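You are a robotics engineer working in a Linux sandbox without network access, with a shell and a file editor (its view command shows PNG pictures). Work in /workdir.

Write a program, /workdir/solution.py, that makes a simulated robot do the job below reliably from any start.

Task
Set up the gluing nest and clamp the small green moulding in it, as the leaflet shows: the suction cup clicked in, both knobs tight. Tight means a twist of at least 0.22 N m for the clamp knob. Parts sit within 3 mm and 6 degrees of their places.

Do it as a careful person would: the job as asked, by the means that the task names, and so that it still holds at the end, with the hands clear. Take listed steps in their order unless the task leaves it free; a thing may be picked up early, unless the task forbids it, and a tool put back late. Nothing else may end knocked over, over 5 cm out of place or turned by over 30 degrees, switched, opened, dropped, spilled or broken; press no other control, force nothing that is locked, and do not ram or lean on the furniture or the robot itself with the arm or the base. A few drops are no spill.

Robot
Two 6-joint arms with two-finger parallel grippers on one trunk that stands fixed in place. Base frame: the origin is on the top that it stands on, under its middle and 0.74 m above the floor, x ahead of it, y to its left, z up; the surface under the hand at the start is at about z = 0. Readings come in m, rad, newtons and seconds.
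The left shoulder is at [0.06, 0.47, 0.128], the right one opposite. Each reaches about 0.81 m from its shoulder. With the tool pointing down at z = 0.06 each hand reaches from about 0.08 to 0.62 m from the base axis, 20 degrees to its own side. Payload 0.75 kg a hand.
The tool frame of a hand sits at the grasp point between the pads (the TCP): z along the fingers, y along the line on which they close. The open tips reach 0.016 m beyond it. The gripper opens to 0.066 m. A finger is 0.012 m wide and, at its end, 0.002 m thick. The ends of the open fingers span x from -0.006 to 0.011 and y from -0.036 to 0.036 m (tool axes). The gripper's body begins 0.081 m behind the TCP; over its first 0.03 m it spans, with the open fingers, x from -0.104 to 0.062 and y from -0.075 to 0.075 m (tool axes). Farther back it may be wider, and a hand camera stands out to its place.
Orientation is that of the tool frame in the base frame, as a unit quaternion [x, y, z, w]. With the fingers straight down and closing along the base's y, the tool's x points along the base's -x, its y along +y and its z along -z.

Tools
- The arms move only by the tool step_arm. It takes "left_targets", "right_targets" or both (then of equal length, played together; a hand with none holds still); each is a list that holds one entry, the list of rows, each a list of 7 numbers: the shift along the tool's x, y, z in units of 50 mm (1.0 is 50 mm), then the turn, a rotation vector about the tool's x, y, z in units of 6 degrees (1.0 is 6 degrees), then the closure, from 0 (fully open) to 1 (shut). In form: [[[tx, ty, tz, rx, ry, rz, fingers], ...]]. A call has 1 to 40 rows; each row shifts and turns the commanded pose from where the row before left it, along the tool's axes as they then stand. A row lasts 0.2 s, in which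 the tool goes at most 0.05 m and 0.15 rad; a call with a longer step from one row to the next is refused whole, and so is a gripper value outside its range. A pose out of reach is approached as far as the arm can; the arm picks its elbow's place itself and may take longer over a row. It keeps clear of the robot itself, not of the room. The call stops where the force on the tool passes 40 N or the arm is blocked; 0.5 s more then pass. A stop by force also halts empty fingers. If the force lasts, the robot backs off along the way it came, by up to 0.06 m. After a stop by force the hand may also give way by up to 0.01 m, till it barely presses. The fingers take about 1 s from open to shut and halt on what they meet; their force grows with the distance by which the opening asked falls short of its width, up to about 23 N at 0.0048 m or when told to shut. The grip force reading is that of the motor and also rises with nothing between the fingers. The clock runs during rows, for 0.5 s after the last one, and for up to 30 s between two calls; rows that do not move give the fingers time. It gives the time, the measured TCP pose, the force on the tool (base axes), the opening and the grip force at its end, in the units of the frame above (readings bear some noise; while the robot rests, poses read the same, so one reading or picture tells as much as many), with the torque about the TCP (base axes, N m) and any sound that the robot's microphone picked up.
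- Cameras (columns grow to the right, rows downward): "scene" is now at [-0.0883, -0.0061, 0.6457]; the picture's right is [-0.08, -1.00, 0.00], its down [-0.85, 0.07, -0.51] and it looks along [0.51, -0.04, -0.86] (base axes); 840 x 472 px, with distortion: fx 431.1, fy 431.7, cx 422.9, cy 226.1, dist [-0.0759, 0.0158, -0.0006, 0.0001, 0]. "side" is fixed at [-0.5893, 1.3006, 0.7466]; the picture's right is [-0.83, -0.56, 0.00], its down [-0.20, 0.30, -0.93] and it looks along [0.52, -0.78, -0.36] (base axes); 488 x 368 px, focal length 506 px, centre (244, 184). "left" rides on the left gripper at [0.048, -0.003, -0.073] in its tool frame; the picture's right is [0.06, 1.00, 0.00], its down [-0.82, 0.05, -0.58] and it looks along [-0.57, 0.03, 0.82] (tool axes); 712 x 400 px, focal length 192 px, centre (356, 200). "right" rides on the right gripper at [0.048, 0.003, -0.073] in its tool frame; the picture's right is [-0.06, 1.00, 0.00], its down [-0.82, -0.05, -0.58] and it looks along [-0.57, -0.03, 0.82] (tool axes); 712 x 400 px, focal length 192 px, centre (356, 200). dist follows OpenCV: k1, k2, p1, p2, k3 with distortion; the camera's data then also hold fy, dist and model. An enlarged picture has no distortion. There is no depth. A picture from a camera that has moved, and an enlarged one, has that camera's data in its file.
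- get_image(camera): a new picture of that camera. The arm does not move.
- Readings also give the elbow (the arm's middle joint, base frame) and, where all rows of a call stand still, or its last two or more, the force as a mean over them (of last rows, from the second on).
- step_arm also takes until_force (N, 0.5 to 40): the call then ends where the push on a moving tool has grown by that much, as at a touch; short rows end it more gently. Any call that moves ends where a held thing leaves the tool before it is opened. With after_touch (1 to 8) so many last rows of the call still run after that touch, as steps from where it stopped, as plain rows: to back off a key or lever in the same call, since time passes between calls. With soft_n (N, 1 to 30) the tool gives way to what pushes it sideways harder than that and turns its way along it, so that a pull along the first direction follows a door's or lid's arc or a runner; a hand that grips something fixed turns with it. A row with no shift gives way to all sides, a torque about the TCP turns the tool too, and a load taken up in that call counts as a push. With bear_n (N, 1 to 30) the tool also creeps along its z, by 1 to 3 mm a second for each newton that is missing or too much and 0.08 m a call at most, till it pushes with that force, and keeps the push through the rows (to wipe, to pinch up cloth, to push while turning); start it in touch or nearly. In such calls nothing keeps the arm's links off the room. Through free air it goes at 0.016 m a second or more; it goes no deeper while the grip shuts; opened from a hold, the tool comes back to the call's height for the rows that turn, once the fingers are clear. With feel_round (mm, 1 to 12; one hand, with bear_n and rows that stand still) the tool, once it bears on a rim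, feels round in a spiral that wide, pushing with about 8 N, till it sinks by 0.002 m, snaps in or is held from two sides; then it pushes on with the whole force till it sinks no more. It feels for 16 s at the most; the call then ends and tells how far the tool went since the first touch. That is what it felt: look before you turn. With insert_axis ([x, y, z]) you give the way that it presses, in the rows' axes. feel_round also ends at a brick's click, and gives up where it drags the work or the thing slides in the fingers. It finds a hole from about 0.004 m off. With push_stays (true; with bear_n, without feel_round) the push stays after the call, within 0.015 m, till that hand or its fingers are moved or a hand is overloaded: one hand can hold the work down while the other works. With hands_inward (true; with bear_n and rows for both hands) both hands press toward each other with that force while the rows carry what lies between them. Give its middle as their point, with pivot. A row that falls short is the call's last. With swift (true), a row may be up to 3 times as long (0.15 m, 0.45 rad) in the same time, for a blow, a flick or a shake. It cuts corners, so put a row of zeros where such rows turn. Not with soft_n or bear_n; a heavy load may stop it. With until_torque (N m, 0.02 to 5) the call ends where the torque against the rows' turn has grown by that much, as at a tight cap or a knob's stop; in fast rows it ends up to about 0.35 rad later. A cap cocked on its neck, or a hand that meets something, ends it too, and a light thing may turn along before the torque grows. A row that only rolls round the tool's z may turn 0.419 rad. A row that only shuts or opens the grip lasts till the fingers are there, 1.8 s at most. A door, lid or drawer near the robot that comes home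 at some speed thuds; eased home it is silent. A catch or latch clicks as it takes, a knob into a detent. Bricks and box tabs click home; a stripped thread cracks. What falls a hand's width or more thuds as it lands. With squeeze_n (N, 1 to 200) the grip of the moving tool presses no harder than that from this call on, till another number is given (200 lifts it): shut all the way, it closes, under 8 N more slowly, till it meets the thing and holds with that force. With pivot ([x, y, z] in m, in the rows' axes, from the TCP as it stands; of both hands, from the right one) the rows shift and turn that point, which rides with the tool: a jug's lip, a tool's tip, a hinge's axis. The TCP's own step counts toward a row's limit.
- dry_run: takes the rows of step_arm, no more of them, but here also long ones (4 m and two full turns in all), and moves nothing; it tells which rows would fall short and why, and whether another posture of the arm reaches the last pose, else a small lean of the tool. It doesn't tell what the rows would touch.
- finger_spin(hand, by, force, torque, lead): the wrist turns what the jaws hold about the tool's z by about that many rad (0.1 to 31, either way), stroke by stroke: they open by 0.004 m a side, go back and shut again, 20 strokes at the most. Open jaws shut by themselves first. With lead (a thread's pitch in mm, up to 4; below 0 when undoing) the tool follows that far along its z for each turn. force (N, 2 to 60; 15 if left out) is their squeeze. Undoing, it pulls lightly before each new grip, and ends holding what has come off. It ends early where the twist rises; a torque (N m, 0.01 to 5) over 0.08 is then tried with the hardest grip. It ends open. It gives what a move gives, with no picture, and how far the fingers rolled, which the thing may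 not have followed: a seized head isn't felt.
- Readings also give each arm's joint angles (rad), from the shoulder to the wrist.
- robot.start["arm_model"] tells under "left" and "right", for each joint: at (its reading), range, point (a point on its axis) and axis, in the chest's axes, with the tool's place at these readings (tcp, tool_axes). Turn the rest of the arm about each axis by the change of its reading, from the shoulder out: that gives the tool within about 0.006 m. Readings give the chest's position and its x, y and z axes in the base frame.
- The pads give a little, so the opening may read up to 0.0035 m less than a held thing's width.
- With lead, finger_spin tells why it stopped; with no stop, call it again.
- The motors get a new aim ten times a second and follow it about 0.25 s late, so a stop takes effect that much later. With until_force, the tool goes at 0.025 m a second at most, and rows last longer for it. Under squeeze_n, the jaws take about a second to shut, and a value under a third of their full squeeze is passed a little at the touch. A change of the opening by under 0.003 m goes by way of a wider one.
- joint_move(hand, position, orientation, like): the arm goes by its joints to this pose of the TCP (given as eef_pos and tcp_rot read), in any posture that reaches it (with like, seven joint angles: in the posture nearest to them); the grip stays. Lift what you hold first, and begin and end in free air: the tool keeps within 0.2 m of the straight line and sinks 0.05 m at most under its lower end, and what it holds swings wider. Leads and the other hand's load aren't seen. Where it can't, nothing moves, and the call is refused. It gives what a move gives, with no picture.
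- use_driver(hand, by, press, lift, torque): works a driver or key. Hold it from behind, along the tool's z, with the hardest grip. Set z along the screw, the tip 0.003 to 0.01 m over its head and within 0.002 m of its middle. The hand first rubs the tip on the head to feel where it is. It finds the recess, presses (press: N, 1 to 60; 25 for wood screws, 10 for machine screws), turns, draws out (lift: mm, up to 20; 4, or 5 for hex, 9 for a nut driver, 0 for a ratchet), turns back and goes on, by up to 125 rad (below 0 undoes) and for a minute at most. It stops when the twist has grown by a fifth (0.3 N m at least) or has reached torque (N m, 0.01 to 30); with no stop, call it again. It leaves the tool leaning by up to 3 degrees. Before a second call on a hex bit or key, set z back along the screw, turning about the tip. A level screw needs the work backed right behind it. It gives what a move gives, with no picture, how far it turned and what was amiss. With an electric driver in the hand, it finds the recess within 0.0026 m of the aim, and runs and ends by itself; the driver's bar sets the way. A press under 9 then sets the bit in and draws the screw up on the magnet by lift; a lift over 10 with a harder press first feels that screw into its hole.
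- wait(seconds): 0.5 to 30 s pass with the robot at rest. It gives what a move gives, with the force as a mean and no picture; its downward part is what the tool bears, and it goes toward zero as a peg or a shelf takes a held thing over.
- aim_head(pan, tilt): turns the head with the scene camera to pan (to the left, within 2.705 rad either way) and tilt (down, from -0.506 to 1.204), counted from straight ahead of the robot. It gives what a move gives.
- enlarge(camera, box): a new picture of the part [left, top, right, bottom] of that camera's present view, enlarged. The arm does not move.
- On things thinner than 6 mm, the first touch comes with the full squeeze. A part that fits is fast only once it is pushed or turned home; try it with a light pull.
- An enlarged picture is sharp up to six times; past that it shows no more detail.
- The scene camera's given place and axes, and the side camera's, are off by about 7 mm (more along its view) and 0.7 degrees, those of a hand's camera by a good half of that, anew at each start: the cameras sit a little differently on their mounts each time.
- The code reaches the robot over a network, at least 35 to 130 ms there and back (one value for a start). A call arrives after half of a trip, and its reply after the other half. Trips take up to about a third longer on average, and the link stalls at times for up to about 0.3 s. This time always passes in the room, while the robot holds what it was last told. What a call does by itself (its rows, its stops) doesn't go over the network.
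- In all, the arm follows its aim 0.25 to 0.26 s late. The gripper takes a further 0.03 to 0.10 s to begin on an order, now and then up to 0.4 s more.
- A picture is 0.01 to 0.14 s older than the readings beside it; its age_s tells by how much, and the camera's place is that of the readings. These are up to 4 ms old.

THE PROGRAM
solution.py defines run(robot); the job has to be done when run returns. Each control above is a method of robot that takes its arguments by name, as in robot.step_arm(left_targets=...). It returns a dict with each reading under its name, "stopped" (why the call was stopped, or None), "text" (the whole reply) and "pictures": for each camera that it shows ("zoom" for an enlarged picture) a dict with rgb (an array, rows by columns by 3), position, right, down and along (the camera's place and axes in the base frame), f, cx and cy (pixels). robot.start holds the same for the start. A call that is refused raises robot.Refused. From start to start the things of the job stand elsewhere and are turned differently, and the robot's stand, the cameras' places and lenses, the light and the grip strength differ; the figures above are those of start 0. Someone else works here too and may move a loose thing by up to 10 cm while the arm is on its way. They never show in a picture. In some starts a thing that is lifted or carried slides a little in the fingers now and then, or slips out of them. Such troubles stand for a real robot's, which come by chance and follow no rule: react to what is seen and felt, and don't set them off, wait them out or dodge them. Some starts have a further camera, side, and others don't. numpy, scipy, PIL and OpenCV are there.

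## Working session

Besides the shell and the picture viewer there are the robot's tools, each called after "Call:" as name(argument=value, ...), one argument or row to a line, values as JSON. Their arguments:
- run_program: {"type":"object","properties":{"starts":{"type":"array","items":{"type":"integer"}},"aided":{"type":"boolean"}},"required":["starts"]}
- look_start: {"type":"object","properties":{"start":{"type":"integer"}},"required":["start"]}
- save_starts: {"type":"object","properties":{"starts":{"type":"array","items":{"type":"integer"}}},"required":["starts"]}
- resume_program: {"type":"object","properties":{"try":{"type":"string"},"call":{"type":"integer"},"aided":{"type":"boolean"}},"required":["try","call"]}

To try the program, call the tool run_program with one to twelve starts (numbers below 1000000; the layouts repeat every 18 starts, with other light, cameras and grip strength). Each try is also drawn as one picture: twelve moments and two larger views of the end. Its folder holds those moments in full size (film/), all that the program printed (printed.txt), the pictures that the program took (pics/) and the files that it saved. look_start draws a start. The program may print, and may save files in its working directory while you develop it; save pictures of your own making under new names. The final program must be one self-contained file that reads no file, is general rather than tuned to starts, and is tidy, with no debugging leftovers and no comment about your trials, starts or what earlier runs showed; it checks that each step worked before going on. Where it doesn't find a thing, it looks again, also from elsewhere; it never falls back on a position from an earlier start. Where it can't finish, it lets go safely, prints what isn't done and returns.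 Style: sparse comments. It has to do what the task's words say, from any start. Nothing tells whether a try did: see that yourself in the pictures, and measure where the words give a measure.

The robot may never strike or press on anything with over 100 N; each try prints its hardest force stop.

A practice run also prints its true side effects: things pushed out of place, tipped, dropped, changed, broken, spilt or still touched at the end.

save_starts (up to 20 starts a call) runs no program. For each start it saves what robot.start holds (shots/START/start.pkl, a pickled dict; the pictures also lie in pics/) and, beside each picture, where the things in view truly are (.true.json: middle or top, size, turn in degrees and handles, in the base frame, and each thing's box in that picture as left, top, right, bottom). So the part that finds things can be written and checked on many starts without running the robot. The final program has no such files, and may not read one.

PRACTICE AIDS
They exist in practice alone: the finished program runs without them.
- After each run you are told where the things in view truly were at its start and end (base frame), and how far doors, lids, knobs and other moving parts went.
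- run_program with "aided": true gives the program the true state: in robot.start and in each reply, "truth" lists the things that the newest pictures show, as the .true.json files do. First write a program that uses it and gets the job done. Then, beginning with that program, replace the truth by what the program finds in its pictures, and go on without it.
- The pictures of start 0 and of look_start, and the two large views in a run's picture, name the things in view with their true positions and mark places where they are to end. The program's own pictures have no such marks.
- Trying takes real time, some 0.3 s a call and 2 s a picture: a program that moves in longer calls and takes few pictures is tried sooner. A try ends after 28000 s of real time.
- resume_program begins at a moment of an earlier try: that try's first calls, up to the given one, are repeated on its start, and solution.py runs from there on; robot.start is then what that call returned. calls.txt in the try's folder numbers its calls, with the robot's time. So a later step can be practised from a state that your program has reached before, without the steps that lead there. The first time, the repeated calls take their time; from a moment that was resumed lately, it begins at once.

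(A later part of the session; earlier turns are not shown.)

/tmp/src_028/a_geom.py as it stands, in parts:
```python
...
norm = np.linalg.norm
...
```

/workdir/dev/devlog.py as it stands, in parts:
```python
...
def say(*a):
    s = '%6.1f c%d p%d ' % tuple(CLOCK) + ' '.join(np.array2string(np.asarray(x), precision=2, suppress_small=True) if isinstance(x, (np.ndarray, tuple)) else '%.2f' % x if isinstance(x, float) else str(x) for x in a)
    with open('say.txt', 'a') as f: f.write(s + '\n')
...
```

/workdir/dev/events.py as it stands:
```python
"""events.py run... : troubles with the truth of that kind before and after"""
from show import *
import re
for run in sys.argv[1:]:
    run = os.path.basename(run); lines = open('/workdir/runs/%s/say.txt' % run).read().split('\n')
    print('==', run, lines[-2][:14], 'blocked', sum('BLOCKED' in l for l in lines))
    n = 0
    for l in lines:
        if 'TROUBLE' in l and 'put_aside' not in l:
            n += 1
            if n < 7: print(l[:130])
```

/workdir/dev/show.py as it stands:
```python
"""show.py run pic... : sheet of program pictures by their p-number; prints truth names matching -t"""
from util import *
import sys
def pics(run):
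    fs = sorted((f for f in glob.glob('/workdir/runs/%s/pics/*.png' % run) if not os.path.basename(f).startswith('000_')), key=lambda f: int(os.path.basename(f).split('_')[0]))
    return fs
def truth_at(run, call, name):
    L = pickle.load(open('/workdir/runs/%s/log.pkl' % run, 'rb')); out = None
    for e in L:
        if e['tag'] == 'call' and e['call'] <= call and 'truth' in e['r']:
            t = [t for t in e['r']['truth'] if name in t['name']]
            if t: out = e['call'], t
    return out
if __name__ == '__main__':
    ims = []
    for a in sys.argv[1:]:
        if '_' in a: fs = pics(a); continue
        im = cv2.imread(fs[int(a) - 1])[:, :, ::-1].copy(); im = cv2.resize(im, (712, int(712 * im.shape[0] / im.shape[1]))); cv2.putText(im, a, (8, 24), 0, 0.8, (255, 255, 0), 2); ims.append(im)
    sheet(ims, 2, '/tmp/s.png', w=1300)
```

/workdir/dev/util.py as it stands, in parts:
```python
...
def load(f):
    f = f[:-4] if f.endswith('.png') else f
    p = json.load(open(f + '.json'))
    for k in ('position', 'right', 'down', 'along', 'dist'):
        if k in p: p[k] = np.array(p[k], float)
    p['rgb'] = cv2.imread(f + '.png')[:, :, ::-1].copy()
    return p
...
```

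View /tmp/s.png

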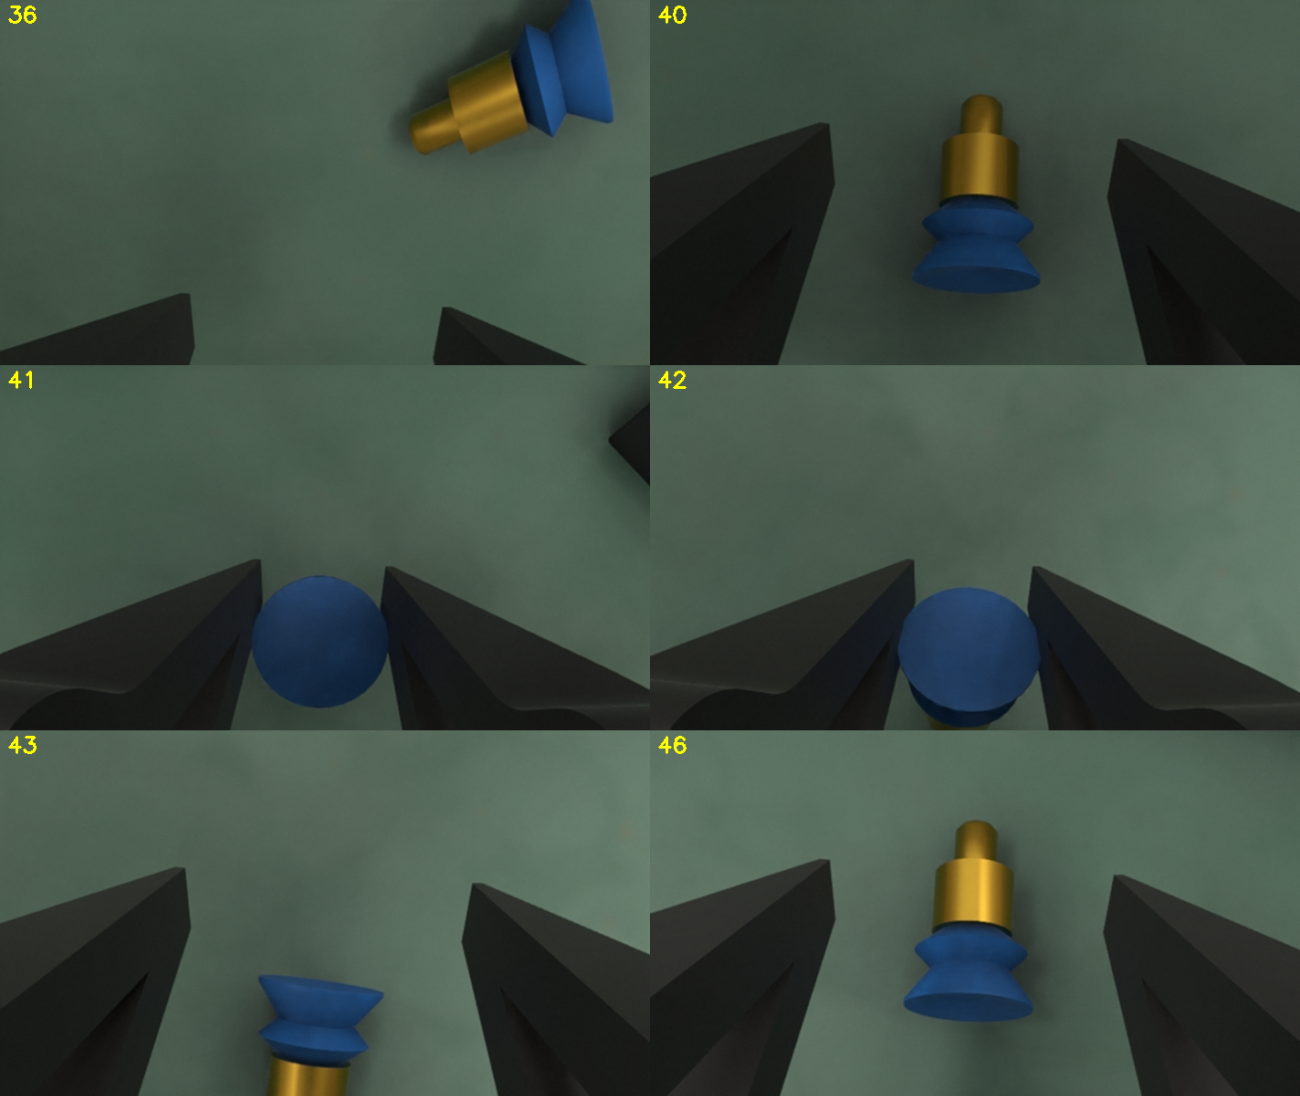

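```bash
cd /workdir/dev && cat > k4.py <<'EOF'
import pickle, sys, glob, re, numpy as np
np.set_printoptions(precision=0, suppress=True, linewidth=200)
n = 0
for d in sorted(glob.glob('../runs/0[12][3478]_start*') + glob.glob('../runs/029_start*') + glob.glob('../runs/03?_start*')):
    try:
        L = pickle.load(open(d + '/log.pkl', 'rb')); lines = open(d + '/say.txt').read().split('\n')
    except Exception: continue
    if len(L) < 500: continue
    n += 1
    plate = next((np.array(re.findall(r'\[([^\]]*)\]', l)[0].split(), float) for l in lines if 'room plate' in l), None)
    calls = [e for e in L if e['tag'] == 'call' and e['a'][0] == 'step_arm']
    last = {}
    for e in calls:
        h = 'left' if 'left_targets' in e['kw'] else 'right'
        r = e['r']; cl = e['kw'][h + '_targets'][0][-1][6]
        w = r[h + '_width']
        if h in last and last[h][0] == 1 and cl == 1 and last[h][1] > 0.008 and (w < last[h][1] - 0.004 or 'left the tool' in str(r['stopped'])) and not last[h][3]:
            plan = [l for l in lines if ' PLAN ' in l and int(l.split()[1][1:]) <= e['call']][-1].split('PLAN ')[1][:14]
            print(d[8:], 'c%d' % e['call'], plan, 'rel plate', np.array(r[h + '_eef_pos']) * 1e3 - plate * [1, 1, 0], 'from', last[h][2] * 1e3 - plate * [1, 1, 0], 'w', last[h][1], w, str(r['stopped'])[:22], r.get('heard') or '')
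            last[h] = cl, w, np.array(r[h + '_eef_pos']), True
        else:
            last[h] = cl, w, np.array(r[h + '_eef_pos']), cl == 1 and h in last and last[h][3]
print(n, 'runs')
EOF
python3 k4.py
```

```text
018_start14 c173 suction cup le rel plate [-184.  108.   68.] from [-186.  107.   38.] w 0.0232 0.0 stopped in row 5 (left 
023_start21 c227 spacer right 0 rel plate [-180. -262.   77.] from [-181. -261.   47.] w 0.0186 0.0 None 
023_start21 c248 spacer right 0 rel plate [ 184. -222.  122.] from [ 247. -297.   71.] w 0.0189 0.0 stopped in row 11 (rig 
023_start24 c58 suction cup le rel plate [112. 374.  70.] from [199. 256.  64.] w 0.0241 0.0 stopped in row 13 (lef 
023_start24 c198 nest pin left  rel plate [176. 391.  85.] from [175. 390.  55.] w 0.0132 0.0 stopped in row 5 (left 
027_start46 c192 moulding left  rel plate [-15. 265.  67.] from [-16. 264.  38.] w 0.0165 0.0 stopped in row 5 (left 
028_start54 c163 nest pin left  rel plate [110.  81. 121.] from [223. 311.  85.] w 0.0133 0.0 stopped in row 16 (lef 
028_start61 c286 spacer left 3. rel plate [-170. -268.   69.] from [-171. -265.   30.] w 0.0191 0.0 None 
028_start64 c237 spacer right 0 rel plate [ 143. -478.   76.] from [ 141. -477.   46.] w 0.0192 0.0 stopped in row 5 (righ 
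028_start64 c276 strap left 1.5 rel plate [114. -40.  32.] from [113. -39.  19.] w 0.0217 0.0138 None 
028_start64 c463 knob right 1.2 rel plate [-134. -330.   69.] from [-134. -330.   39.] w 0.035 0.0135 None 
51 runs
```

Call:
run_program(
  starts=[65,66,67,68,69,70,71,72,73,74,75,76],
  aided=false,
)

```text
start 65: the program ran to its end; ended at 959 s after 529 calls; force stops 0; side effects: none; picture: runs/029_start65/film.png
truly, at the start (base frame, m): nest pin middle [0.112, 0.142, 0.028], turned 64.0 degrees; nest pin middle [0.315, 0.247, 0.01], turned -162.0 degrees; nest pin middle [0.372, 0.114, 0.028], turned 27.0 degrees; small green moulding middle [0.252, 0.44, 0.011], turned 125.0 degrees; rest block middle [0.181, -0.367, 0.016], turned 165.0 degrees; brass spacer middle [0.253, -0.124, 0.018], turned 75.0 degrees; clamp strap middle [0.385, -0.003, 0.006], turned 84.0 degrees; clamp washer middle [0.378, -0.145, 0.027], turned -90.0 degrees; rest block middle [0.342, -0.378, 0.016], turned -174.0 degrees; brass spacer middle [0.246, -0.402, 0.018], turned -149.0 degrees; clamp strap middle [0.507, -0.24, 0.006], turned 108.0 degrees; clamp washer middle [0.378, -0.195, 0.027], turned -90.0 degrees; suction cup middle [0.431, 0.294, 0.01], turned 77.0 degrees; clamp knob middle [0.415, -0.366, 0.012], turned -142.0 degrees; clamp knob middle [0.096, -0.019, 0.012], turned -155.0 degrees; leaflet middle [0.528, 0.042, 0.133], turned -89.0 degrees
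truly, at the end (base frame, m): nest pin middle [0.28, 0.005, 0.033], turned 170.0 degrees; nest pin middle [0.196, 0.095, 0.033], turned 34.0 degrees; nest pin middle [0.196, 0.005, 0.033], turned 12.0 degrees; small green moulding middle [0.253, 0.05, 0.062], turned -90.0 degrees; rest block middle [0.238, 0.002, 0.036], turned 90.0 degrees; brass spacer middle [0.238, 0.14, 0.038], turned 46.0 degrees; clamp strap middle [0.237, 0.136, 0.061], turned 90.0 degrees; clamp washer middle [0.238, -0.04, 0.07], turned 15.0 degrees; rest block middle [0.238, 0.098, 0.036], turned -90.0 degrees; brass spacer middle [0.239, -0.04, 0.038], turned -130.0 degrees; clamp strap middle [0.238, -0.036, 0.061], turned -90.0 degrees; clamp washer middle [0.238, 0.141, 0.07], turned 14.0 degrees; suction cup middle [0.238, 0.05, 0.03], turned 4.0 degrees; clamp knob middle [0.238, -0.04, 0.084], turned -73.0 degrees; clamp knob middle [0.238, 0.14, 0.084], turned 136.0 degrees
All parts are fitted, the cup is clicked in, and the knobs took 0.44 and 0.45 N m.

start 66: the program ran to its end; ended at 1056 s after 598 calls; force stops 0; side effects: none; picture: runs/029_start66/film.png
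truly, at the start (base frame, m): nest pin middle [0.487, 0.07, 0.028], turned 178.0 degrees; nest pin middle [0.614, 0.226, 0.028], turned 30.0 degrees; nest pin middle [0.337, 0.383, 0.028], turned -71.0 degrees; small green moulding middle [0.25, 0.226, 0.011], turned -85.0 degrees; rest block middle [0.269, -0.385, 0.016], turned 27.0 degrees; brass spacer middle [0.455, -0.181, 0.018], turned -170.0 degrees; clamp strap middle [0.108, -0.235, 0.006], turned -61.0 degrees; clamp washer middle [0.478, -0.245, 0.027], turned -90.0 degrees; rest block middle [0.307, -0.467, 0.016], turned 64.0 degrees; brass spacer middle [0.566, -0.308, 0.018], turned -9.0 degrees; clamp strap middle [0.207, -0.482, 0.006], turned -86.0 degrees; clamp washer middle [0.478, -0.295, 0.027], turned -90.0 degrees; suction cup middle [0.299, 0.334, 0.022], turned -173.0 degrees; clamp knob middle [0.486, -0.487, 0.012], turned 127.0 degrees; clamp knob middle [0.34, -0.29, 0.012], turned -180.0 degrees; leaflet middle [0.631, -0.046, 0.133], turned -89.0 degrees
truly, at the end (base frame, m): nest pin middle [0.38, -0.095, 0.033], turned -63.0 degrees; nest pin middle [0.296, -0.005, 0.033], turned -31.0 degrees; nest pin middle [0.296, -0.095, 0.033], turned -162.0 degrees; small green moulding middle [0.352, -0.05, 0.062], turned -90.0 degrees; rest block middle [0.338, -0.002, 0.036], turned 90.0 degrees; brass spacer middle [0.338, 0.04, 0.038], turned -110.0 degrees; clamp strap middle [0.338, 0.036, 0.061], turned 90.0 degrees; clamp washer middle [0.338, -0.141, 0.07], turned 0.0 degrees; rest block middle [0.338, -0.098, 0.036], turned 90.0 degrees; brass spacer middle [0.338, -0.14, 0.038], turned -26.0 degrees; clamp strap middle [0.338, -0.135, 0.061], turned -90.0 degrees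; clamp washer middle [0.338, 0.04, 0.07], turned -15.0 degrees; suction cup middle [0.338, -0.05, 0.03], turned 141.0 degrees; clamp knob middle [0.338, 0.04, 0.084], turned -132.0 degrees; clamp knob middle [0.338, -0.14, 0.084], turned -151.0 degrees
All parts are fitted, the cup is clicked in, and the knobs took 0.38 and 0.42 N m.

start 67: the program ran to its end; ended at 896 s after 510 calls; force stops 0; side effects: none; picture: runs/029_start67/film.png
truly, at the start (base frame, m): nest pin middle [0.501, 0.296, 0.028], turned 35.0 degrees; nest pin middle [0.483, 0.43, 0.028], turned 42.0 degrees; nest pin middle [0.345, 0.175, 0.028], turned -83.0 degrees; small green moulding middle [0.194, 0.254, 0.011], turned 33.0 degrees; rest block middle [0.332, -0.397, 0.016], turned 11.0 degrees; brass spacer middle [0.294, -0.217, 0.018], turned 157.0 degrees; clamp strap middle [0.539, -0.422, 0.006], turned 90.0 degrees; clamp washer middle [0.428, -0.195, 0.027], turned -90.0 degrees; rest block middle [0.203, -0.169, 0.016], turned 85.0 degrees; brass spacer middle [0.351, -0.485, 0.018], turned -107.0 degrees; clamp strap middle [0.24, -0.387, 0.006], turned 46.0 degrees; clamp washer middle [0.428, -0.245, 0.027], turned -90.0 degrees; suction cup middle [0.384, -0.067, 0.022], turned 24.0 degrees; clamp knob middle [0.508, -0.306, 0.012], turned 92.0 degrees; clamp knob middle [0.329, -0.163, 0.012], turned -44.0 degrees; leaflet middle [0.569, 0.003, 0.133], turned -91.0 degrees
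truly, at the end (base frame, m): nest pin middle [0.246, 0.045, 0.033], turned 36.0 degrees; nest pin middle [0.33, -0.045, 0.033], turned -17.0 degrees; nest pin middle [0.246, -0.045, 0.033], turned -97.0 degrees; small green moulding middle [0.303, 0.0, 0.062], turned -90.0 degrees; rest block middle [0.288, -0.048, 0.036], turned 90.0 degrees; brass spacer middle [0.288, 0.09, 0.038], turned -127.0 degrees; clamp strap middle [0.288, 0.086, 0.061], turned 90.0 degrees; clamp washer middle [0.288, 0.09, 0.07], turned 15.0 degrees; rest block middle [0.288, 0.048, 0.036], turned 90.0 degrees; brass spacer middle [0.288, -0.09, 0.038], turned 29.0 degrees; clamp strap middle [0.288, -0.086, 0.061], turned -90.0 degrees; clamp washer middle [0.289, -0.09, 0.07], turned 15.0 degrees; suction cup middle [0.288, 0.0, 0.03], turned 40.0 degrees; clamp knob middle [0.288, 0.09, 0.084], turned -178.0 degrees; clamp knob middle [0.288, -0.09, 0.084], turned -119.0 degrees
All parts are fitted, the cup is clicked in, and the knobs took 0.43 and 0.43 N m.

start 68: the program ran to its end; ended at 990 s after 551 calls; force stops 0; side effects: none; picture: runs/029_start68/film.png
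truly, at the start (base frame, m): nest pin middle [0.466, 0.151, 0.01], turned -175.0 degrees; nest pin middle [0.401, 0.265, 0.028], turned 127.0 degrees; nest pin middle [0.383, 0.333, 0.01], turned -96.0 degrees; small green moulding middle [0.236, 0.34, 0.011], turned -149.0 degrees; rest block middle [0.467, -0.023, 0.016], turned 93.0 degrees; brass spacer middle [0.487, -0.412, 0.018], turned 168.0 degrees; clamp strap middle [0.386, -0.23, 0.006], turned -151.0 degrees; clamp washer middle [0.478, -0.145, 0.027], turned -90.0 degrees; rest block middle [0.364, -0.133, 0.016], turned -123.0 degrees; brass spacer middle [0.284, -0.4, 0.018], turned 160.0 degrees; clamp strap middle [0.239, -0.154, 0.006], turned 151.0 degrees; clamp washer middle [0.478, -0.195, 0.027], turned -90.0 degrees; suction cup middle [0.465, 0.112, 0.022], turned -119.0 degrees; clamp knob middle [0.136, -0.297, 0.012], turned -82.0 degrees; clamp knob middle [0.193, 0.01, 0.012], turned -69.0 degrees; leaflet middle [0.619, 0.06, 0.133], turned -88.0 degrees
truly, at the end (base frame, m): nest pin middle [0.296, 0.095, 0.033], turned -122.0 degrees; nest pin middle [0.38, 0.005, 0.033], turned 98.0 degrees; nest pin middle [0.296, 0.005, 0.033], turned 109.0 degrees; small green moulding middle [0.352, 0.051, 0.062], turned -90.0 degrees; rest block middle [0.338, 0.002, 0.036], turned 91.0 degrees; brass spacer middle [0.338, -0.039, 0.038], turned -87.0 degrees; clamp strap middle [0.338, -0.036, 0.061], turned -89.0 degrees; clamp washer middle [0.338, 0.141, 0.07], turned 0.0 degrees; rest block middle [0.338, 0.098, 0.036], turned -90.0 degrees; brass spacer middle [0.338, 0.14, 0.038], turned 147.0 degrees; clamp strap middle [0.338, 0.136, 0.061], turned 90.0 degrees; clamp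 washer middle [0.338, -0.04, 0.07], turned 15.0 degrees; suction cup middle [0.338, 0.05, 0.03], turned 166.0 degrees; clamp knob middle [0.338, -0.04, 0.084], turned -149.0 degrees; clamp knob middle [0.338, 0.14, 0.084], turned -134.0 degrees
All parts are fitted, the cup is clicked in, and the knobs took 0.46 and 0.39 N m.

start 69: the program ran to its end; ended at 938 s after 523 calls; force stops 0; side effects: none; picture: runs/029_start69/film.png
truly, at the start (base frame, m): nest pin middle [0.434, 0.165, 0.028], turned -156.0 degrees; nest pin middle [0.276, 0.235, 0.028], turned -141.0 degrees; nest pin middle [0.51, 0.277, 0.028], turned -123.0 degrees; small green moulding middle [0.159, 0.217, 0.011], turned -3.0 degrees; rest block middle [0.096, -0.016, 0.016], turned -164.0 degrees; brass spacer middle [0.038, -0.114, 0.018], turned 17.0 degrees; clamp strap middle [0.346, -0.132, 0.006], turned 88.0 degrees; clamp washer middle [0.378, -0.245, 0.027], turned -90.0 degrees; rest block middle [0.32, -0.368, 0.016], turned -114.0 degrees; brass spacer middle [0.181, -0.315, 0.018], turned 121.0 degrees; clamp strap middle [0.248, -0.422, 0.006], turned 73.0 degrees; clamp washer middle [0.378, -0.295, 0.027], turned -90.0 degrees; suction cup middle [0.317, 0.367, 0.022], turned 125.0 degrees; clamp knob middle [0.501, -0.376, 0.012], turned 140.0 degrees; clamp knob middle [0.243, -0.252, 0.012], turned -58.0 degrees; leaflet middle [0.528, -0.089, 0.133], turned -90.0 degrees
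truly, at the end (base frame, m): nest pin middle [0.28, -0.095, 0.033], turned 175.0 degrees; nest pin middle [0.196, -0.095, 0.033], turned -36.0 degrees; nest pin middle [0.196, -0.005, 0.033], turned -63.0 degrees; small green moulding middle [0.252, -0.05, 0.062], turned -90.0 degrees; rest block middle [0.238, -0.098, 0.036], turned -90.0 degrees; brass spacer middle [0.238, 0.04, 0.038], turned -43.0 degrees; clamp strap middle [0.238, -0.135, 0.061], turned -90.0 degrees; clamp washer middle [0.238, -0.14, 0.07], turned 29.0 degrees; rest block middle [0.238, -0.002, 0.036], turned -90.0 degrees; brass spacer middle [0.239, -0.14, 0.038], turned 124.0 degrees; clamp strap middle [0.239, 0.035, 0.061], turned 90.0 degrees; clamp washer middle [0.239, 0.04, 0.07], turned 15.0 degrees; suction cup middle [0.238, -0.05, 0.03], turned 35.0 degrees; clamp knob middle [0.238, -0.14, 0.084], turned -60.0 degrees; clamp knob middle [0.238, 0.04, 0.084], turned 78.0 degrees
All parts are fitted, the cup is clicked in, and the knobs took 0.43 and 0.46 N m.

start 70: the program ran to its end; ended at 1004 s after 559 calls; force stops 0; side effects: none; picture: runs/029_start70/film.png
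truly, at the start (base frame, m): nest pin middle [0.245, 0.358, 0.028], turned 128.0 degrees; nest pin middle [0.173, 0.144, 0.011], turned -176.0 degrees; nest pin middle [0.395, 0.375, 0.028], turned -109.0 degrees; small green moulding middle [0.197, 0.222, 0.011], turned -74.0 degrees; rest block middle [0.052, -0.08, 0.016], turned 3.0 degrees; brass spacer middle [0.223, -0.377, 0.018], turned -19.0 degrees; clamp strap middle [0.491, -0.285, 0.006], turned 15.0 degrees; clamp washer middle [0.378, -0.245, 0.027], turned -90.0 degrees; rest block middle [0.162, -0.27, 0.016], turned 23.0 degrees; brass spacer middle [0.237, -0.301, 0.018], turned 128.0 degrees; clamp strap middle [0.316, -0.422, 0.006], turned -134.0 degrees; clamp washer middle [0.378, -0.295, 0.027], turned -90.0 degrees; suction cup middle [0.428, 0.279, 0.01], turned 63.0 degrees; clamp knob middle [0.476, -0.34, 0.012], turned 87.0 degrees; clamp knob middle [0.533, -0.474, 0.012], turned 74.0 degrees; leaflet middle [0.53, 0.001, 0.133], turned -91.0 degrees
truly, at the end (base frame, m): nest pin middle [0.196, -0.095, 0.033], turned -142.0 degrees; nest pin middle [0.196, -0.005, 0.033], turned 22.0 degrees; nest pin middle [0.28, -0.095, 0.033], turned -93.0 degrees; small green moulding middle [0.251, -0.05, 0.062], turned -90.0 degrees; rest block middle [0.238, -0.098, 0.036], turned -90.0 degrees; brass spacer middle [0.238, -0.14, 0.038], turned 102.0 degrees; clamp strap middle [0.238, -0.135, 0.061], turned -90.0 degrees; clamp washer middle [0.238, 0.04, 0.07], turned 14.0 degrees; rest block middle [0.238, -0.002, 0.036], turned 90.0 degrees; brass spacer middle [0.238, 0.04, 0.038], turned 99.0 degrees; clamp strap middle [0.238, 0.035, 0.061], turned 90.0 degrees; clamp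 washer middle [0.238, -0.14, 0.07], turned 16.0 degrees; suction cup middle [0.238, -0.05, 0.03], turned 4.0 degrees; clamp knob middle [0.238, -0.14, 0.083], turned -62.0 degrees; clamp knob middle [0.238, 0.04, 0.084], turned -78.0 degrees
All parts are fitted, the cup is clicked in, and the knobs took 0.38 and 0.44 N m.

start 71: the program ran to its end; ended at 837 s after 495 calls; force stops 0; side effects: none; picture: runs/029_start71/film.png
truly, at the start (base frame, m): nest pin middle [0.365, 0.182, 0.028], turned -87.0 degrees; nest pin middle [0.324, 0.15, 0.028], turned -2.0 degrees; nest pin middle [0.438, 0.005, 0.028], turned 80.0 degrees; small green moulding middle [0.288, 0.34, 0.011], turned 128.0 degrees; rest block middle [0.279, -0.487, 0.016], turned -179.0 degrees; brass spacer middle [0.357, -0.249, 0.018], turned -84.0 degrees; clamp strap middle [0.213, -0.453, 0.006], turned 16.0 degrees; clamp washer middle [0.478, -0.245, 0.027], turned -90.0 degrees; rest block middle [0.331, -0.406, 0.016], turned 1.0 degrees; brass spacer middle [0.303, -0.207, 0.018], turned 142.0 degrees; clamp strap middle [0.265, -0.334, 0.006], turned 121.0 degrees; clamp washer middle [0.478, -0.295, 0.027], turned -90.0 degrees; suction cup middle [0.46, -0.067, 0.022], turned 79.0 degrees; clamp knob middle [0.458, -0.444, 0.012], turned -137.0 degrees; clamp knob middle [0.595, -0.434, 0.012], turned -155.0 degrees; leaflet middle [0.617, -0.05, 0.133], turned -90.0 degrees
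truly, at the end (base frame, m): nest pin middle [0.296, -0.005, 0.033], turned -102.0 degrees; nest pin middle [0.296, -0.095, 0.033], turned -17.0 degrees; nest pin middle [0.38, -0.095, 0.033], turned -160.0 degrees; small green moulding middle [0.352, -0.051, 0.062], turned -90.0 degrees; rest block middle [0.338, -0.098, 0.036], turned -90.0 degrees; brass spacer middle [0.338, 0.041, 0.038], turned -130.0 degrees; clamp strap middle [0.338, -0.135, 0.061], turned -90.0 degrees; clamp washer middle [0.338, -0.14, 0.07], turned -165.0 degrees; rest block middle [0.338, -0.002, 0.036], turned 89.0 degrees; brass spacer middle [0.338, -0.14, 0.038], turned 111.0 degrees; clamp strap middle [0.338, 0.036, 0.061], turned 90.0 degrees; clamp washer middle [0.338, 0.04, 0.07], turned -165.0 degrees; suction cup middle [0.338, -0.05, 0.03], turned 109.0 degrees; clamp knob middle [0.338, -0.14, 0.084], turned -75.0 degrees; clamp knob middle [0.338, 0.04, 0.083], turned -76.0 degrees
All parts are fitted, the cup is clicked in, and the knobs took 0.45 and 0.45 N m.

start 72: the program ran to its end; ended at 980 s after 537 calls; force stops 0; side effects: none; picture: runs/029_start72/film.png
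truly, at the start (base frame, m): nest pin middle [0.626, 0.258, 0.028], turned 131.0 degrees; nest pin middle [0.497, 0.311, 0.028], turned -48.0 degrees; nest pin middle [0.337, 0.169, 0.028], turned 140.0 degrees; small green moulding middle [0.302, 0.339, 0.011], turned -105.0 degrees; rest block middle [0.406, -0.097, 0.016], turned -31.0 degrees; brass spacer middle [0.096, -0.073, 0.018], turned 148.0 degrees; clamp strap middle [0.624, -0.392, 0.006], turned -112.0 degrees; clamp washer middle [0.428, -0.195, 0.027], turned -90.0 degrees; rest block middle [0.442, -0.444, 0.016], turned 127.0 degrees; brass spacer middle [0.195, -0.338, 0.018], turned 94.0 degrees; clamp strap middle [0.351, -0.239, 0.006], turned -57.0 degrees; clamp washer middle [0.428, -0.245, 0.027], turned -90.0 degrees; suction cup middle [0.217, 0.211, 0.022], turned -57.0 degrees; clamp knob middle [0.462, -0.312, 0.012], turned -94.0 degrees; clamp knob middle [0.293, -0.546, 0.012], turned -99.0 degrees; leaflet middle [0.573, 0.013, 0.133], turned -90.0 degrees
truly, at the end (base frame, m): nest pin middle [0.246, 0.045, 0.033], turned -138.0 degrees; nest pin middle [0.246, -0.045, 0.033], turned 117.0 degrees; nest pin middle [0.33, -0.045, 0.033], turned 110.0 degrees; small green moulding middle [0.302, 0.001, 0.062], turned -90.0 degrees; rest block middle [0.288, 0.048, 0.036], turned 90.0 degrees; brass spacer middle [0.288, 0.09, 0.038], turned 133.0 degrees; clamp strap middle [0.288, -0.085, 0.061], turned -90.0 degrees; clamp washer middle [0.288, -0.089, 0.07], turned 30.0 degrees; rest block middle [0.288, -0.048, 0.036], turned -90.0 degrees; brass spacer middle [0.288, -0.09, 0.038], turned 110.0 degrees; clamp strap middle [0.288, 0.086, 0.061], turned 90.0 degrees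; clamp washer middle [0.288, 0.091, 0.07], turned 15.0 degrees; suction cup middle [0.288, 0.0, 0.03], turned 46.0 degrees; clamp knob middle [0.288, -0.09, 0.084], turned -25.0 degrees; clamp knob middle [0.288, 0.09, 0.084], turned -59.0 degrees
All parts are fitted, the cup is clicked in, and the knobs took 0.38 and 0.38 N m.

start 73: the program ran to its end; ended at 945 s after 541 calls; force stops 0; side effects: none; picture: runs/029_start73/film.png
truly, at the start (base frame, m): nest pin middle [0.457, 0.008, 0.028], turned 105.0 degrees; nest pin middle [0.462, -0.047, 0.028], turned -167.0 degrees; nest pin middle [0.494, 0.062, 0.01], turned -88.0 degrees; small green moulding middle [0.168, 0.138, 0.011], turned 170.0 degrees; rest block middle [0.66, -0.346, 0.016], turned -4.0 degrees; brass spacer middle [0.457, -0.179, 0.018], turned -166.0 degrees; clamp strap middle [0.125, -0.212, 0.006], turned -142.0 degrees; clamp washer middle [0.478, -0.245, 0.027], turned -90.0 degrees; rest block middle [0.545, -0.447, 0.016], turned -127.0 degrees; brass spacer middle [0.3, -0.283, 0.018], turned 29.0 degrees; clamp strap middle [0.417, -0.438, 0.006], turned -135.0 degrees; clamp washer middle [0.478, -0.295, 0.027], turned -90.0 degrees; suction cup middle [0.551, 0.4, 0.022], turned -8.0 degrees; clamp knob middle [0.29, -0.498, 0.012], turned -128.0 degrees; clamp knob middle [0.464, -0.122, 0.012], turned 130.0 degrees; leaflet middle [0.626, -0.046, 0.133], turned -90.0 degrees
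truly, at the end (base frame, m): nest pin middle [0.296, -0.095, 0.033], turned 90.0 degrees; nest pin middle [0.38, -0.095, 0.033], turned 164.0 degrees; nest pin middle [0.296, -0.005, 0.033], turned -117.0 degrees; small green moulding middle [0.352, -0.051, 0.062], turned -90.0 degrees; rest block middle [0.338, -0.098, 0.036], turned -90.0 degrees; brass spacer middle [0.338, 0.04, 0.038], turned 50.0 degrees; clamp strap middle [0.338, 0.036, 0.061], turned 90.0 degrees; rest block middle [0.338, -0.002, 0.036], turned -90.0 degrees; brass spacer middle [0.338, -0.139, 0.038], turned -121.0 degrees; clamp strap middle [0.338, -0.135, 0.061], turned -90.0 degrees; clamp washer middle [0.338, -0.14, 0.07], turned 15.0 degrees; suction cup middle [0.338, -0.05, 0.03], turned -67.0 degrees; clamp knob middle [0.338, 0.04, 0.084], turned -12.0 degrees; clamp knob middle [0.338, -0.14, 0.084], turned -14.0 degrees
All parts are fitted, the cup is clicked in, and the knobs took 0.38 and 0.38 N m.

start 74: the program ran to its end; ended at 939 s after 520 calls; force stops 0; side effects: none; picture: runs/029_start74/film.png
truly, at the start (base frame, m): nest pin middle [0.267, 0.176, 0.028], turned 51.0 degrees; nest pin middle [0.485, 0.244, 0.028], turned 145.0 degrees; nest pin middle [0.088, 0.087, 0.028], turned 26.0 degrees; small green moulding middle [0.101, 0.288, 0.011], turned -97.0 degrees; rest block middle [0.039, -0.142, 0.016], turned -152.0 degrees; brass spacer middle [0.103, -0.24, 0.018], turned 106.0 degrees; clamp strap middle [0.33, 0.049, 0.006], turned 80.0 degrees; clamp washer middle [0.328, -0.195, 0.027], turned -90.0 degrees; rest block middle [0.212, -0.223, 0.016], turned -75.0 degrees; brass spacer middle [0.34, -0.339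, 0.018], turned -53.0 degrees; clamp strap middle [0.024, -0.225, 0.006], turned -1.0 degrees; clamp washer middle [0.328, -0.245, 0.027], turned -90.0 degrees; suction cup middle [0.127, 0.146, 0.022], turned -108.0 degrees; clamp knob middle [0.236, -0.422, 0.012], turned -110.0 degrees; clamp knob middle [0.133, -0.301, 0.012], turned 76.0 degrees; leaflet middle [0.471, -0.026, 0.133], turned -88.0 degrees
truly, at the end (base frame, m): nest pin middle [0.23, -0.045, 0.033], turned 22.0 degrees; nest pin middle [0.146, 0.045, 0.033], turned 176.0 degrees; nest pin middle [0.146, -0.045, 0.033], turned -11.0 degrees; small green moulding middle [0.202, 0.0, 0.062], turned -90.0 degrees; rest block middle [0.188, -0.048, 0.036], turned -90.0 degrees; brass spacer middle [0.188, 0.09, 0.038], turned 75.0 degrees; clamp strap middle [0.188, 0.086, 0.061], turned 90.0 degrees; clamp washer middle [0.188, 0.091, 0.07], turned 15.0 degrees; rest block middle [0.188, 0.048, 0.036], turned -90.0 degrees; brass spacer middle [0.188, -0.089, 0.038], turned 68.0 degrees; clamp strap middle [0.188, -0.086, 0.061], turned -90.0 degrees; clamp washer middle [0.188, -0.089, 0.07], turned 30.0 degrees; suction cup middle [0.188, 0.0, 0.03], turned -62.0 degrees; clamp knob middle [0.188, -0.09, 0.084], turned -72.0 degrees; clamp knob middle [0.188, 0.09, 0.084], turned 31.0 degrees
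All parts are fitted, the cup is clicked in, and the knobs took 0.41 and 0.39 N m.

start 75: the program ran to its end; ended at 893 s after 508 calls; force stops 0; side effects: none; picture: runs/029_start75/film.png
truly, at the start (base frame, m): nest pin middle [0.366, -0.105, 0.028], turned -39.0 degrees; nest pin middle [0.374, 0.012, 0.028], turned -136.0 degrees; nest pin middle [0.282, 0.131, 0.01], turned -96.0 degrees; small green moulding middle [0.137, 0.227, 0.011], turned 158.0 degrees; rest block middle [0.112, -0.323, 0.016], turned -144.0 degrees; brass spacer middle [0.562, -0.308, 0.018], turned 53.0 degrees; clamp strap middle [0.256, -0.488, 0.006], turned -124.0 degrees; clamp washer middle [0.378, -0.245, 0.027], turned -90.0 degrees; rest block middle [0.223, -0.267, 0.016], turned -144.0 degrees; brass spacer middle [0.061, -0.312, 0.018], turned 88.0 degrees; clamp strap middle [0.439, -0.406, 0.006], turned 166.0 degrees; clamp washer middle [0.378, -0.295, 0.027], turned -90.0 degrees; suction cup middle [0.219, 0.102, 0.01], turned -12.0 degrees; clamp knob middle [0.202, -0.344, 0.012], turned -98.0 degrees; clamp knob middle [0.373, -0.18, 0.012], turned -179.0 degrees
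truly, at the end (base frame, m): nest pin middle [0.28, -0.095, 0.033], turned 5.0 degrees; nest pin middle [0.196, -0.095, 0.033], turned -166.0 degrees; nest pin middle [0.196, -0.005, 0.033], turned 77.0 degrees; small green moulding middle [0.251, -0.05, 0.062], turned -90.0 degrees; rest block middle [0.238, -0.098, 0.036], turned -90.0 degrees; brass spacer middle [0.238, -0.14, 0.038], turned 78.0 degrees; clamp strap middle [0.238, -0.135, 0.061], turned -90.0 degrees; brass spacer middle [0.238, 0.039, 0.038], turned -93.0 degrees; clamp strap middle [0.238, 0.035, 0.061], turned 90.0 degrees; clamp washer middle [0.239, -0.14, 0.07], turned 15.0 degrees; suction cup middle [0.238, -0.05, 0.03], turned 3.0 degrees; clamp knob middle [0.238, -0.14, 0.084], turned -35.0 degrees; clamp knob middle [0.238, 0.04, 0.084], turned -180.0 degrees
All parts are fitted, the cup is clicked in, and the knobs took 0.39 and 0.41 N m.

start 76: the program ran to its end; ended at 880 s after 502 calls; force stops 0; side effects: none; picture: runs/029_start76/film.png
truly, at the start (base frame, m): nest pin middle [0.534, 0.319, 0.028], turned -113.0 degrees; nest pin middle [0.422, 0.408, 0.028], turned -38.0 degrees; nest pin middle [0.336, 0.205, 0.028], turned 58.0 degrees; small green moulding middle [0.1, 0.199, 0.011], turned 104.0 degrees; rest block middle [0.526, -0.258, 0.016], turned -120.0 degrees; brass spacer middle [0.238, -0.172, 0.018], turned -150.0 degrees; clamp strap middle [0.306, -0.242, 0.006], turned 109.0 degrees; clamp washer middle [0.428, -0.195, 0.027], turned -90.0 degrees; rest block middle [0.589, -0.363, 0.016], turned -54.0 degrees; brass spacer middle [0.126, -0.352, 0.018], turned -158.0 degrees; clamp strap middle [0.339, -0.446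, 0.006], turned 12.0 degrees; clamp washer middle [0.428, -0.245, 0.027], turned -87.0 degrees; suction cup middle [0.425, 0.055, 0.022], turned 69.0 degrees; clamp knob middle [0.421, -0.329, 0.012], turned 97.0 degrees; clamp knob middle [0.314, -0.343, 0.012], turned 15.0 degrees; leaflet middle [0.573, 0.003, 0.133], turned -92.0 degrees
truly, at the end (base frame, m): nest pin middle [0.246, 0.045, 0.033], turned -173.0 degrees; nest pin middle [0.33, -0.045, 0.033], turned -96.0 degrees; nest pin middle [0.246, -0.045, 0.033], turned -133.0 degrees; small green moulding middle [0.302, 0.001, 0.062], turned -90.0 degrees; rest block middle [0.288, -0.048, 0.036], turned 90.0 degrees; brass spacer middle [0.288, 0.09, 0.038], turned -90.0 degrees; clamp strap middle [0.288, 0.086, 0.061], turned 90.0 degrees; clamp washer middle [0.289, -0.09, 0.07], turned 30.0 degrees; rest block middle [0.288, 0.048, 0.036], turned 90.0 degrees; brass spacer middle [0.289, -0.089, 0.038], turned -129.0 degrees; clamp strap middle [0.288, -0.086, 0.061], turned -90.0 degrees; clamp washer middle [0.288, 0.091, 0.07], turned -15.0 degrees; suction cup middle [0.288, 0.0, 0.03], turned 54.0 degrees; clamp knob middle [0.288, 0.09, 0.084], turned 166.0 degrees; clamp knob middle [0.288, -0.09, 0.084], turned -65.0 degrees
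All parts are fitted, the cup is clicked in, and the knobs took 0.41 and 0.43 N m.
```

```bash
cd /workdir/dev; python3 events.py ../runs/029* | cut -c1-140; python3 k4.py | grep 029; cat > k5.py <<'EOF'
import pickle, sys, glob, re, numpy as np
for d in sorted(sum((glob.glob('../runs/%s_start*' % a) for a in sys.argv[1:]), [])):
    L = pickle.load(open(d + '/log.pkl', 'rb')); lines = open(d + '/say.txt').read().split('\n')
    calls = [e for e in L if e['tag'] == 'call' and 'left_contact_force' in e['r']]
    heard = [(e['call'], str(e['r']['heard'])[:40]) for e in calls if e['r'].get('heard')]
    F = [(max(np.linalg.norm(e['r'][h + '_contact_force']) for h in ('left', 'right')), e['call']) for e in calls]
    print(d[8:], 'maxF %.0f c%d' % max(F), heard)
EOF
python3 k5.py 028 029
```

```text
== 029_start65  952.8 c527 p1 blocked 0
 435.7 c262 p83 TROUBLE advance the spacer is not in the hand
 436.4 c263 p83 TROUBLE lookout the right arm was stopped (stopped in row 1 (right hand): the held thing left the tool; the comman
 461.7 c277 p87 TROUBLE advance the right arm was stopped (stopped in row 18 (right hand): the held thing left the tool; the comma
 461.7 c277 p87 TROUBLE examine the spacer is not in the hand
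 481.2 c285 p91 TROUBLE advance the spacer lies otherwise than planned
== 029_start66 1050.9 c596 p1 blocked 0
 278.3 c175 p63 TROUBLE advance the left arm was stopped (stopped in row 11 (left hand): the held thing left the tool; the command
 278.3 c175 p63 TROUBLE examine the nest pin is not in the hand
== 029_start67  890.0 c508 p1 blocked 0
 335.1 c213 p74 TROUBLE advance the spacer is not where it was
== 029_start68  983.6 c549 p1 blocked 0
== 029_start69  933.1 c521 p1 blocked 0
 325.8 c197 p71 TROUBLE advance the left arm was stopped (stopped in row 11 (left hand): the held thing left the tool; the command
 325.8 c197 p71 TROUBLE examine the moulding is not in the hand
 429.5 c255 p86 TROUBLE advance the spacer is not in the hand
 430.4 c256 p86 TROUBLE lookout the right arm was stopped (stopped in row 1 (right hand): the held thing left the tool; the comman
 456.0 c271 p90 TROUBLE advance the right arm was stopped (stopped in row 17 (right hand): the held thing left the tool; the comma
 456.0 c271 p90 TROUBLE examine the spacer is not in the hand
== 029_start70  999.2 c557 p1 blocked 0
 667.1 c385 p113 TROUBLE advance the knob is not in the hand
== 029_start71  831.5 c493 p1 blocked 0
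== 029_start72  974.5 c535 p1 blocked 0
  99.5 c61 p39 TROUBLE advance the suction cup is not in the hand
== 029_start73  939.6 c539 p1 blocked 0
 387.4 c236 p81 TROUBLE advance the spacer is not in the hand
 388.2 c237 p81 TROUBLE lookout the right arm was stopped (stopped in row 1 (right hand): the held thing left the tool; the comman
 414.5 c252 p85 TROUBLE advance the right arm was stopped (stopped in row 10 (right hand): the held thing left the tool; the comma
 414.5 c252 p85 TROUBLE examine the spacer is not in the hand
 827.1 c478 p135 TROUBLE advance the knob lies otherwise than planned
== 029_start74  933.1 c518 p1 blocked 0
 205.8 c124 p50 TROUBLE advance the left arm was stopped (stopped in row 5 (left hand): the held thing left the tool; the commande
 205.8 c124 p50 TROUBLE examine the nest pin is not in the hand
 240.1 c144 p58 TROUBLE advance the nest pin is not in the hand
 241.0 c145 p58 TROUBLE lookout the left arm was stopped (stopped in row 1 (left hand): the held thing left the tool; the commande
== 029_start75  888.1 c506 p1 blocked 0
== 029_start76  874.6 c500 p1 blocked 0
029_start65 c262 spacer right 0 rel plate [   1. -444.   71.] from [   0. -444.   44.] w 0.0188 0.0 None 
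029_start65 c277 spacer right 5 rel plate [  23. -209.  103.] from [  43. -435.   59.] w 0.0188 0.0 stopped in row 18 (rig 
029_start66 c175 nest pin left  rel plate [204. 283. 128.] from [268. 277.  87.] w 0.0132 0.0 stopped in row 11 (lef 
029_start69 c197 moulding left  rel plate [-52. 123. 135.] from [-94. 256.  62.] w 0.017 0.0 stopped in row 11 (lef thud
029_start69 c255 spacer right 0 rel plate [ -67. -267.   72.] from [ -68. -266.   43.] w 0.0192 0.0 None 
029_start69 c271 spacer right 4 rel plate [ -88. -183.   80.] from [ -78. -283.   57.] w 0.0192 0.0 stopped in row 17 (rig 
029_start73 c236 spacer right 0 rel plate [ -37. -231.   67.] from [ -38. -232.   38.] w 0.0187 0.0 None 
029_start73 c252 spacer right 0 rel plate [ 49.  20. 132.] from [ 120. -129.   67.] w 0.0187 0.0 stopped in row 10 (rig 
029_start74 c124 nest pin left  rel plate [-108.   87.   88.] from [-108.   88.   59.] w 0.0132 0.0 stopped in row 5 (left 
029_start74 c143 nest pin left  rel plate [ 38. -43.  86.] from [ 78. 179.  87.] w 0.0132 0.0 None 
028_start53 maxF 16 c107 [(62, 'snap')]
028_start54 maxF 16 c359 [(69, 'snap')]
028_start55 maxF 16 c101 [(99, 'snap')]
028_start56 maxF 14 c87 [(61, 'snap')]
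028_start57 maxF 15 c65 [(61, 'snap')]
028_start58 maxF 19 c111 [(62, 'snap')]
028_start59 maxF 14 c325 [(69, 'snap')]
028_start60 maxF 18 c86 [(84, 'snap')]
028_start61 maxF 15 c128 [(128, 'snap')]
028_start62 maxF 18 c74 [(71, 'snap')]
028_start63 maxF 13 c69 [(69, 'snap')]
028_start64 maxF 14 c63 [(62, 'snap')]
029_start65 maxF 19 c88 [(87, 'snap')]
029_start66 maxF 13 c64 [(62, 'snap')]
029_start67 maxF 18 c64 [(61, 'snap')]
029_start68 maxF 17 c91 [(90, 'snap')]
029_start69 maxF 15 c114 [(66, 'snap'), (197, 'thud')]
029_start70 maxF 16 c489 [(81, 'snap')]
029_start71 maxF 16 c340 [(62, 'snap')]
029_start72 maxF 18 c136 [(87, 'snap')]
029_start73 maxF 15 c69 [(65, 'snap')]
029_start74 maxF 16 c63 [(63, 'snap')]
029_start75 maxF 17 c191 [(62, 'snap')]
029_start76 maxF 16 c347 [(63, 'snap')]
```

```bash
cd /workdir/dev && cat > k6.py <<'EOF'
import sys, glob, re, numpy as np
for d in sorted(sum((glob.glob('../runs/%s_start*' % a) for a in sys.argv[1:]), [])):
    lines = open(d + '/say.txt').read().split('\n'); k = 0; out = []
    for l in lines:
        if ' PLAN ' in l: plan = l.split('PLAN ')[1].split(' left')[0].split(' right')[0][-6:]; k += 1; n = 0; tilt = l.split('tilt ')[1][:2]
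        if ' in hand ' in l:
            v = np.array(re.findall(r'\[([^\]]*)\]', l)[0].split(), float); share = float(l.split('in hand ')[1].split()[0])
            if share > 0.62:
                n += 1
                if np.abs(v[:3]).max() > 2.2 or abs(v[4]) > 6: out.append('%d %s t%s #%d (%.0f,%.0f|%.0f)' % (k, plan, tilt, n, v[0], v[2], v[4]))
        if 'not in the hand' in l or 'sits badly' in l and 'advance' in l: out.append('%d %s t%s DROP' % (k, plan, tilt))
    print(d[8:].replace('_start', ':'), '; '.join(out))
EOF
python3 k6.py 023 027 028 029; grep -n "PINCH =" -A3 ../src/*.py
```

```text
023:13 2  block t9. #2 (1,3|5)
023:14 1 on cup t0. #1 (0,-3|-0)
023:15 
023:16 
023:17 2  block t0. #2 (0,3|4)
023:18 2  block t10 #2 (1,3|1); 16 washer t19 #3 (-1,-2|25); 16 washer t19 #5 (0,-1|9)
023:21 8 spacer t10 DROP; 10 spacer t9. DROP; 11 spacer t9. #1 (1,8|-1); 11 spacer t9. #2 (1,5|0); 13 strap t0. #2 (0,6|3)
023:22 2  block t20 #2 (-2,5|-0)
023:24 1 on cup t8. DROP; 6 st pin t20 #2 (1,3|-0); 7 st pin t9. DROP; 12 spacer t0. #2 (0,2|0)
023:29 
023:4 13 washer t19 #3 (-0,-1|9)
023:6 
027:36 1 on cup t0. #2 (-0,-4|-4)
027:37 2  block t0. DROP
027:38 
027:39 13 washer t0. #2 (0,2|1)
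027:41 4 st pin t10 #2 (1,2|-0); 10 strap t20 #2 (1,3|1)
027:43 
027:44 
027:45 8 ulding t0. DROP
027:46 7 ulding t0. DROP; 8 ulding t0. #2 (0,4|-1); 14 washer t19 #3 (0,-1|10); 18 knob t0. #2 (0,10|0)
027:47 
027:48 12 washer t9. #3 (-0,-0|6)
027:52 
028:53 
028:54 7 st pin t0. DROP; 8 st pin t40 #2 (-3,3|-0)
028:55 2 on cup t40 DROP
028:56 
028:57 13 washer t0. #2 (0,3|0)
028:58 
028:59 7 ulding t0. #1 (-0,12|0)
028:60 
028:61 4 st pin t10 #1 (2,11|-1); 8 spacer t40 DROP; 18 knob t0. #2 (0,2|3)
028:62 
028:63 4 st pin t10 #1 (2,10|-0); 12 spacer t0. #2 (0,2|-0)
028:64 10 spacer t0. DROP; 12 strap t10 DROP; 15 washer t19 #3 (0,-1|9); 19 knob t0. DROP
029:65 1 on cup t8. #2 (5,0|1); 4  block t30 #2 (-2,3|-0); 10 spacer t0. DROP; 11 spacer t30 DROP; 16 washer t30 #2 (1,2|1); 18 knob t0. #1 (0,2|0)
029:66 6 st pin t10 DROP
029:67 
029:68 
029:69 7 ulding t0. DROP; 10 spacer t0. DROP; 11 spacer t40 DROP; 13 strap t0. #2 (0,3|2)
029:70 15 knob t0. DROP
029:71 
029:72 1 on cup t0. DROP
029:73 9 spacer t9. DROP; 10 spacer t9. DROP
029:74 1 on cup t0. #1 (-0,-2|-0); 4 st pin t0. DROP; 5 st pin t0. DROP
029:75 12 washer t0. #3 (1,-1|13)
029:76 
../src/d_models.py:170:PINCH = np.array([2.8, 0, 13]) * MM
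../src/d_models.py-171-FULL_OPENING = 66 * MM
```

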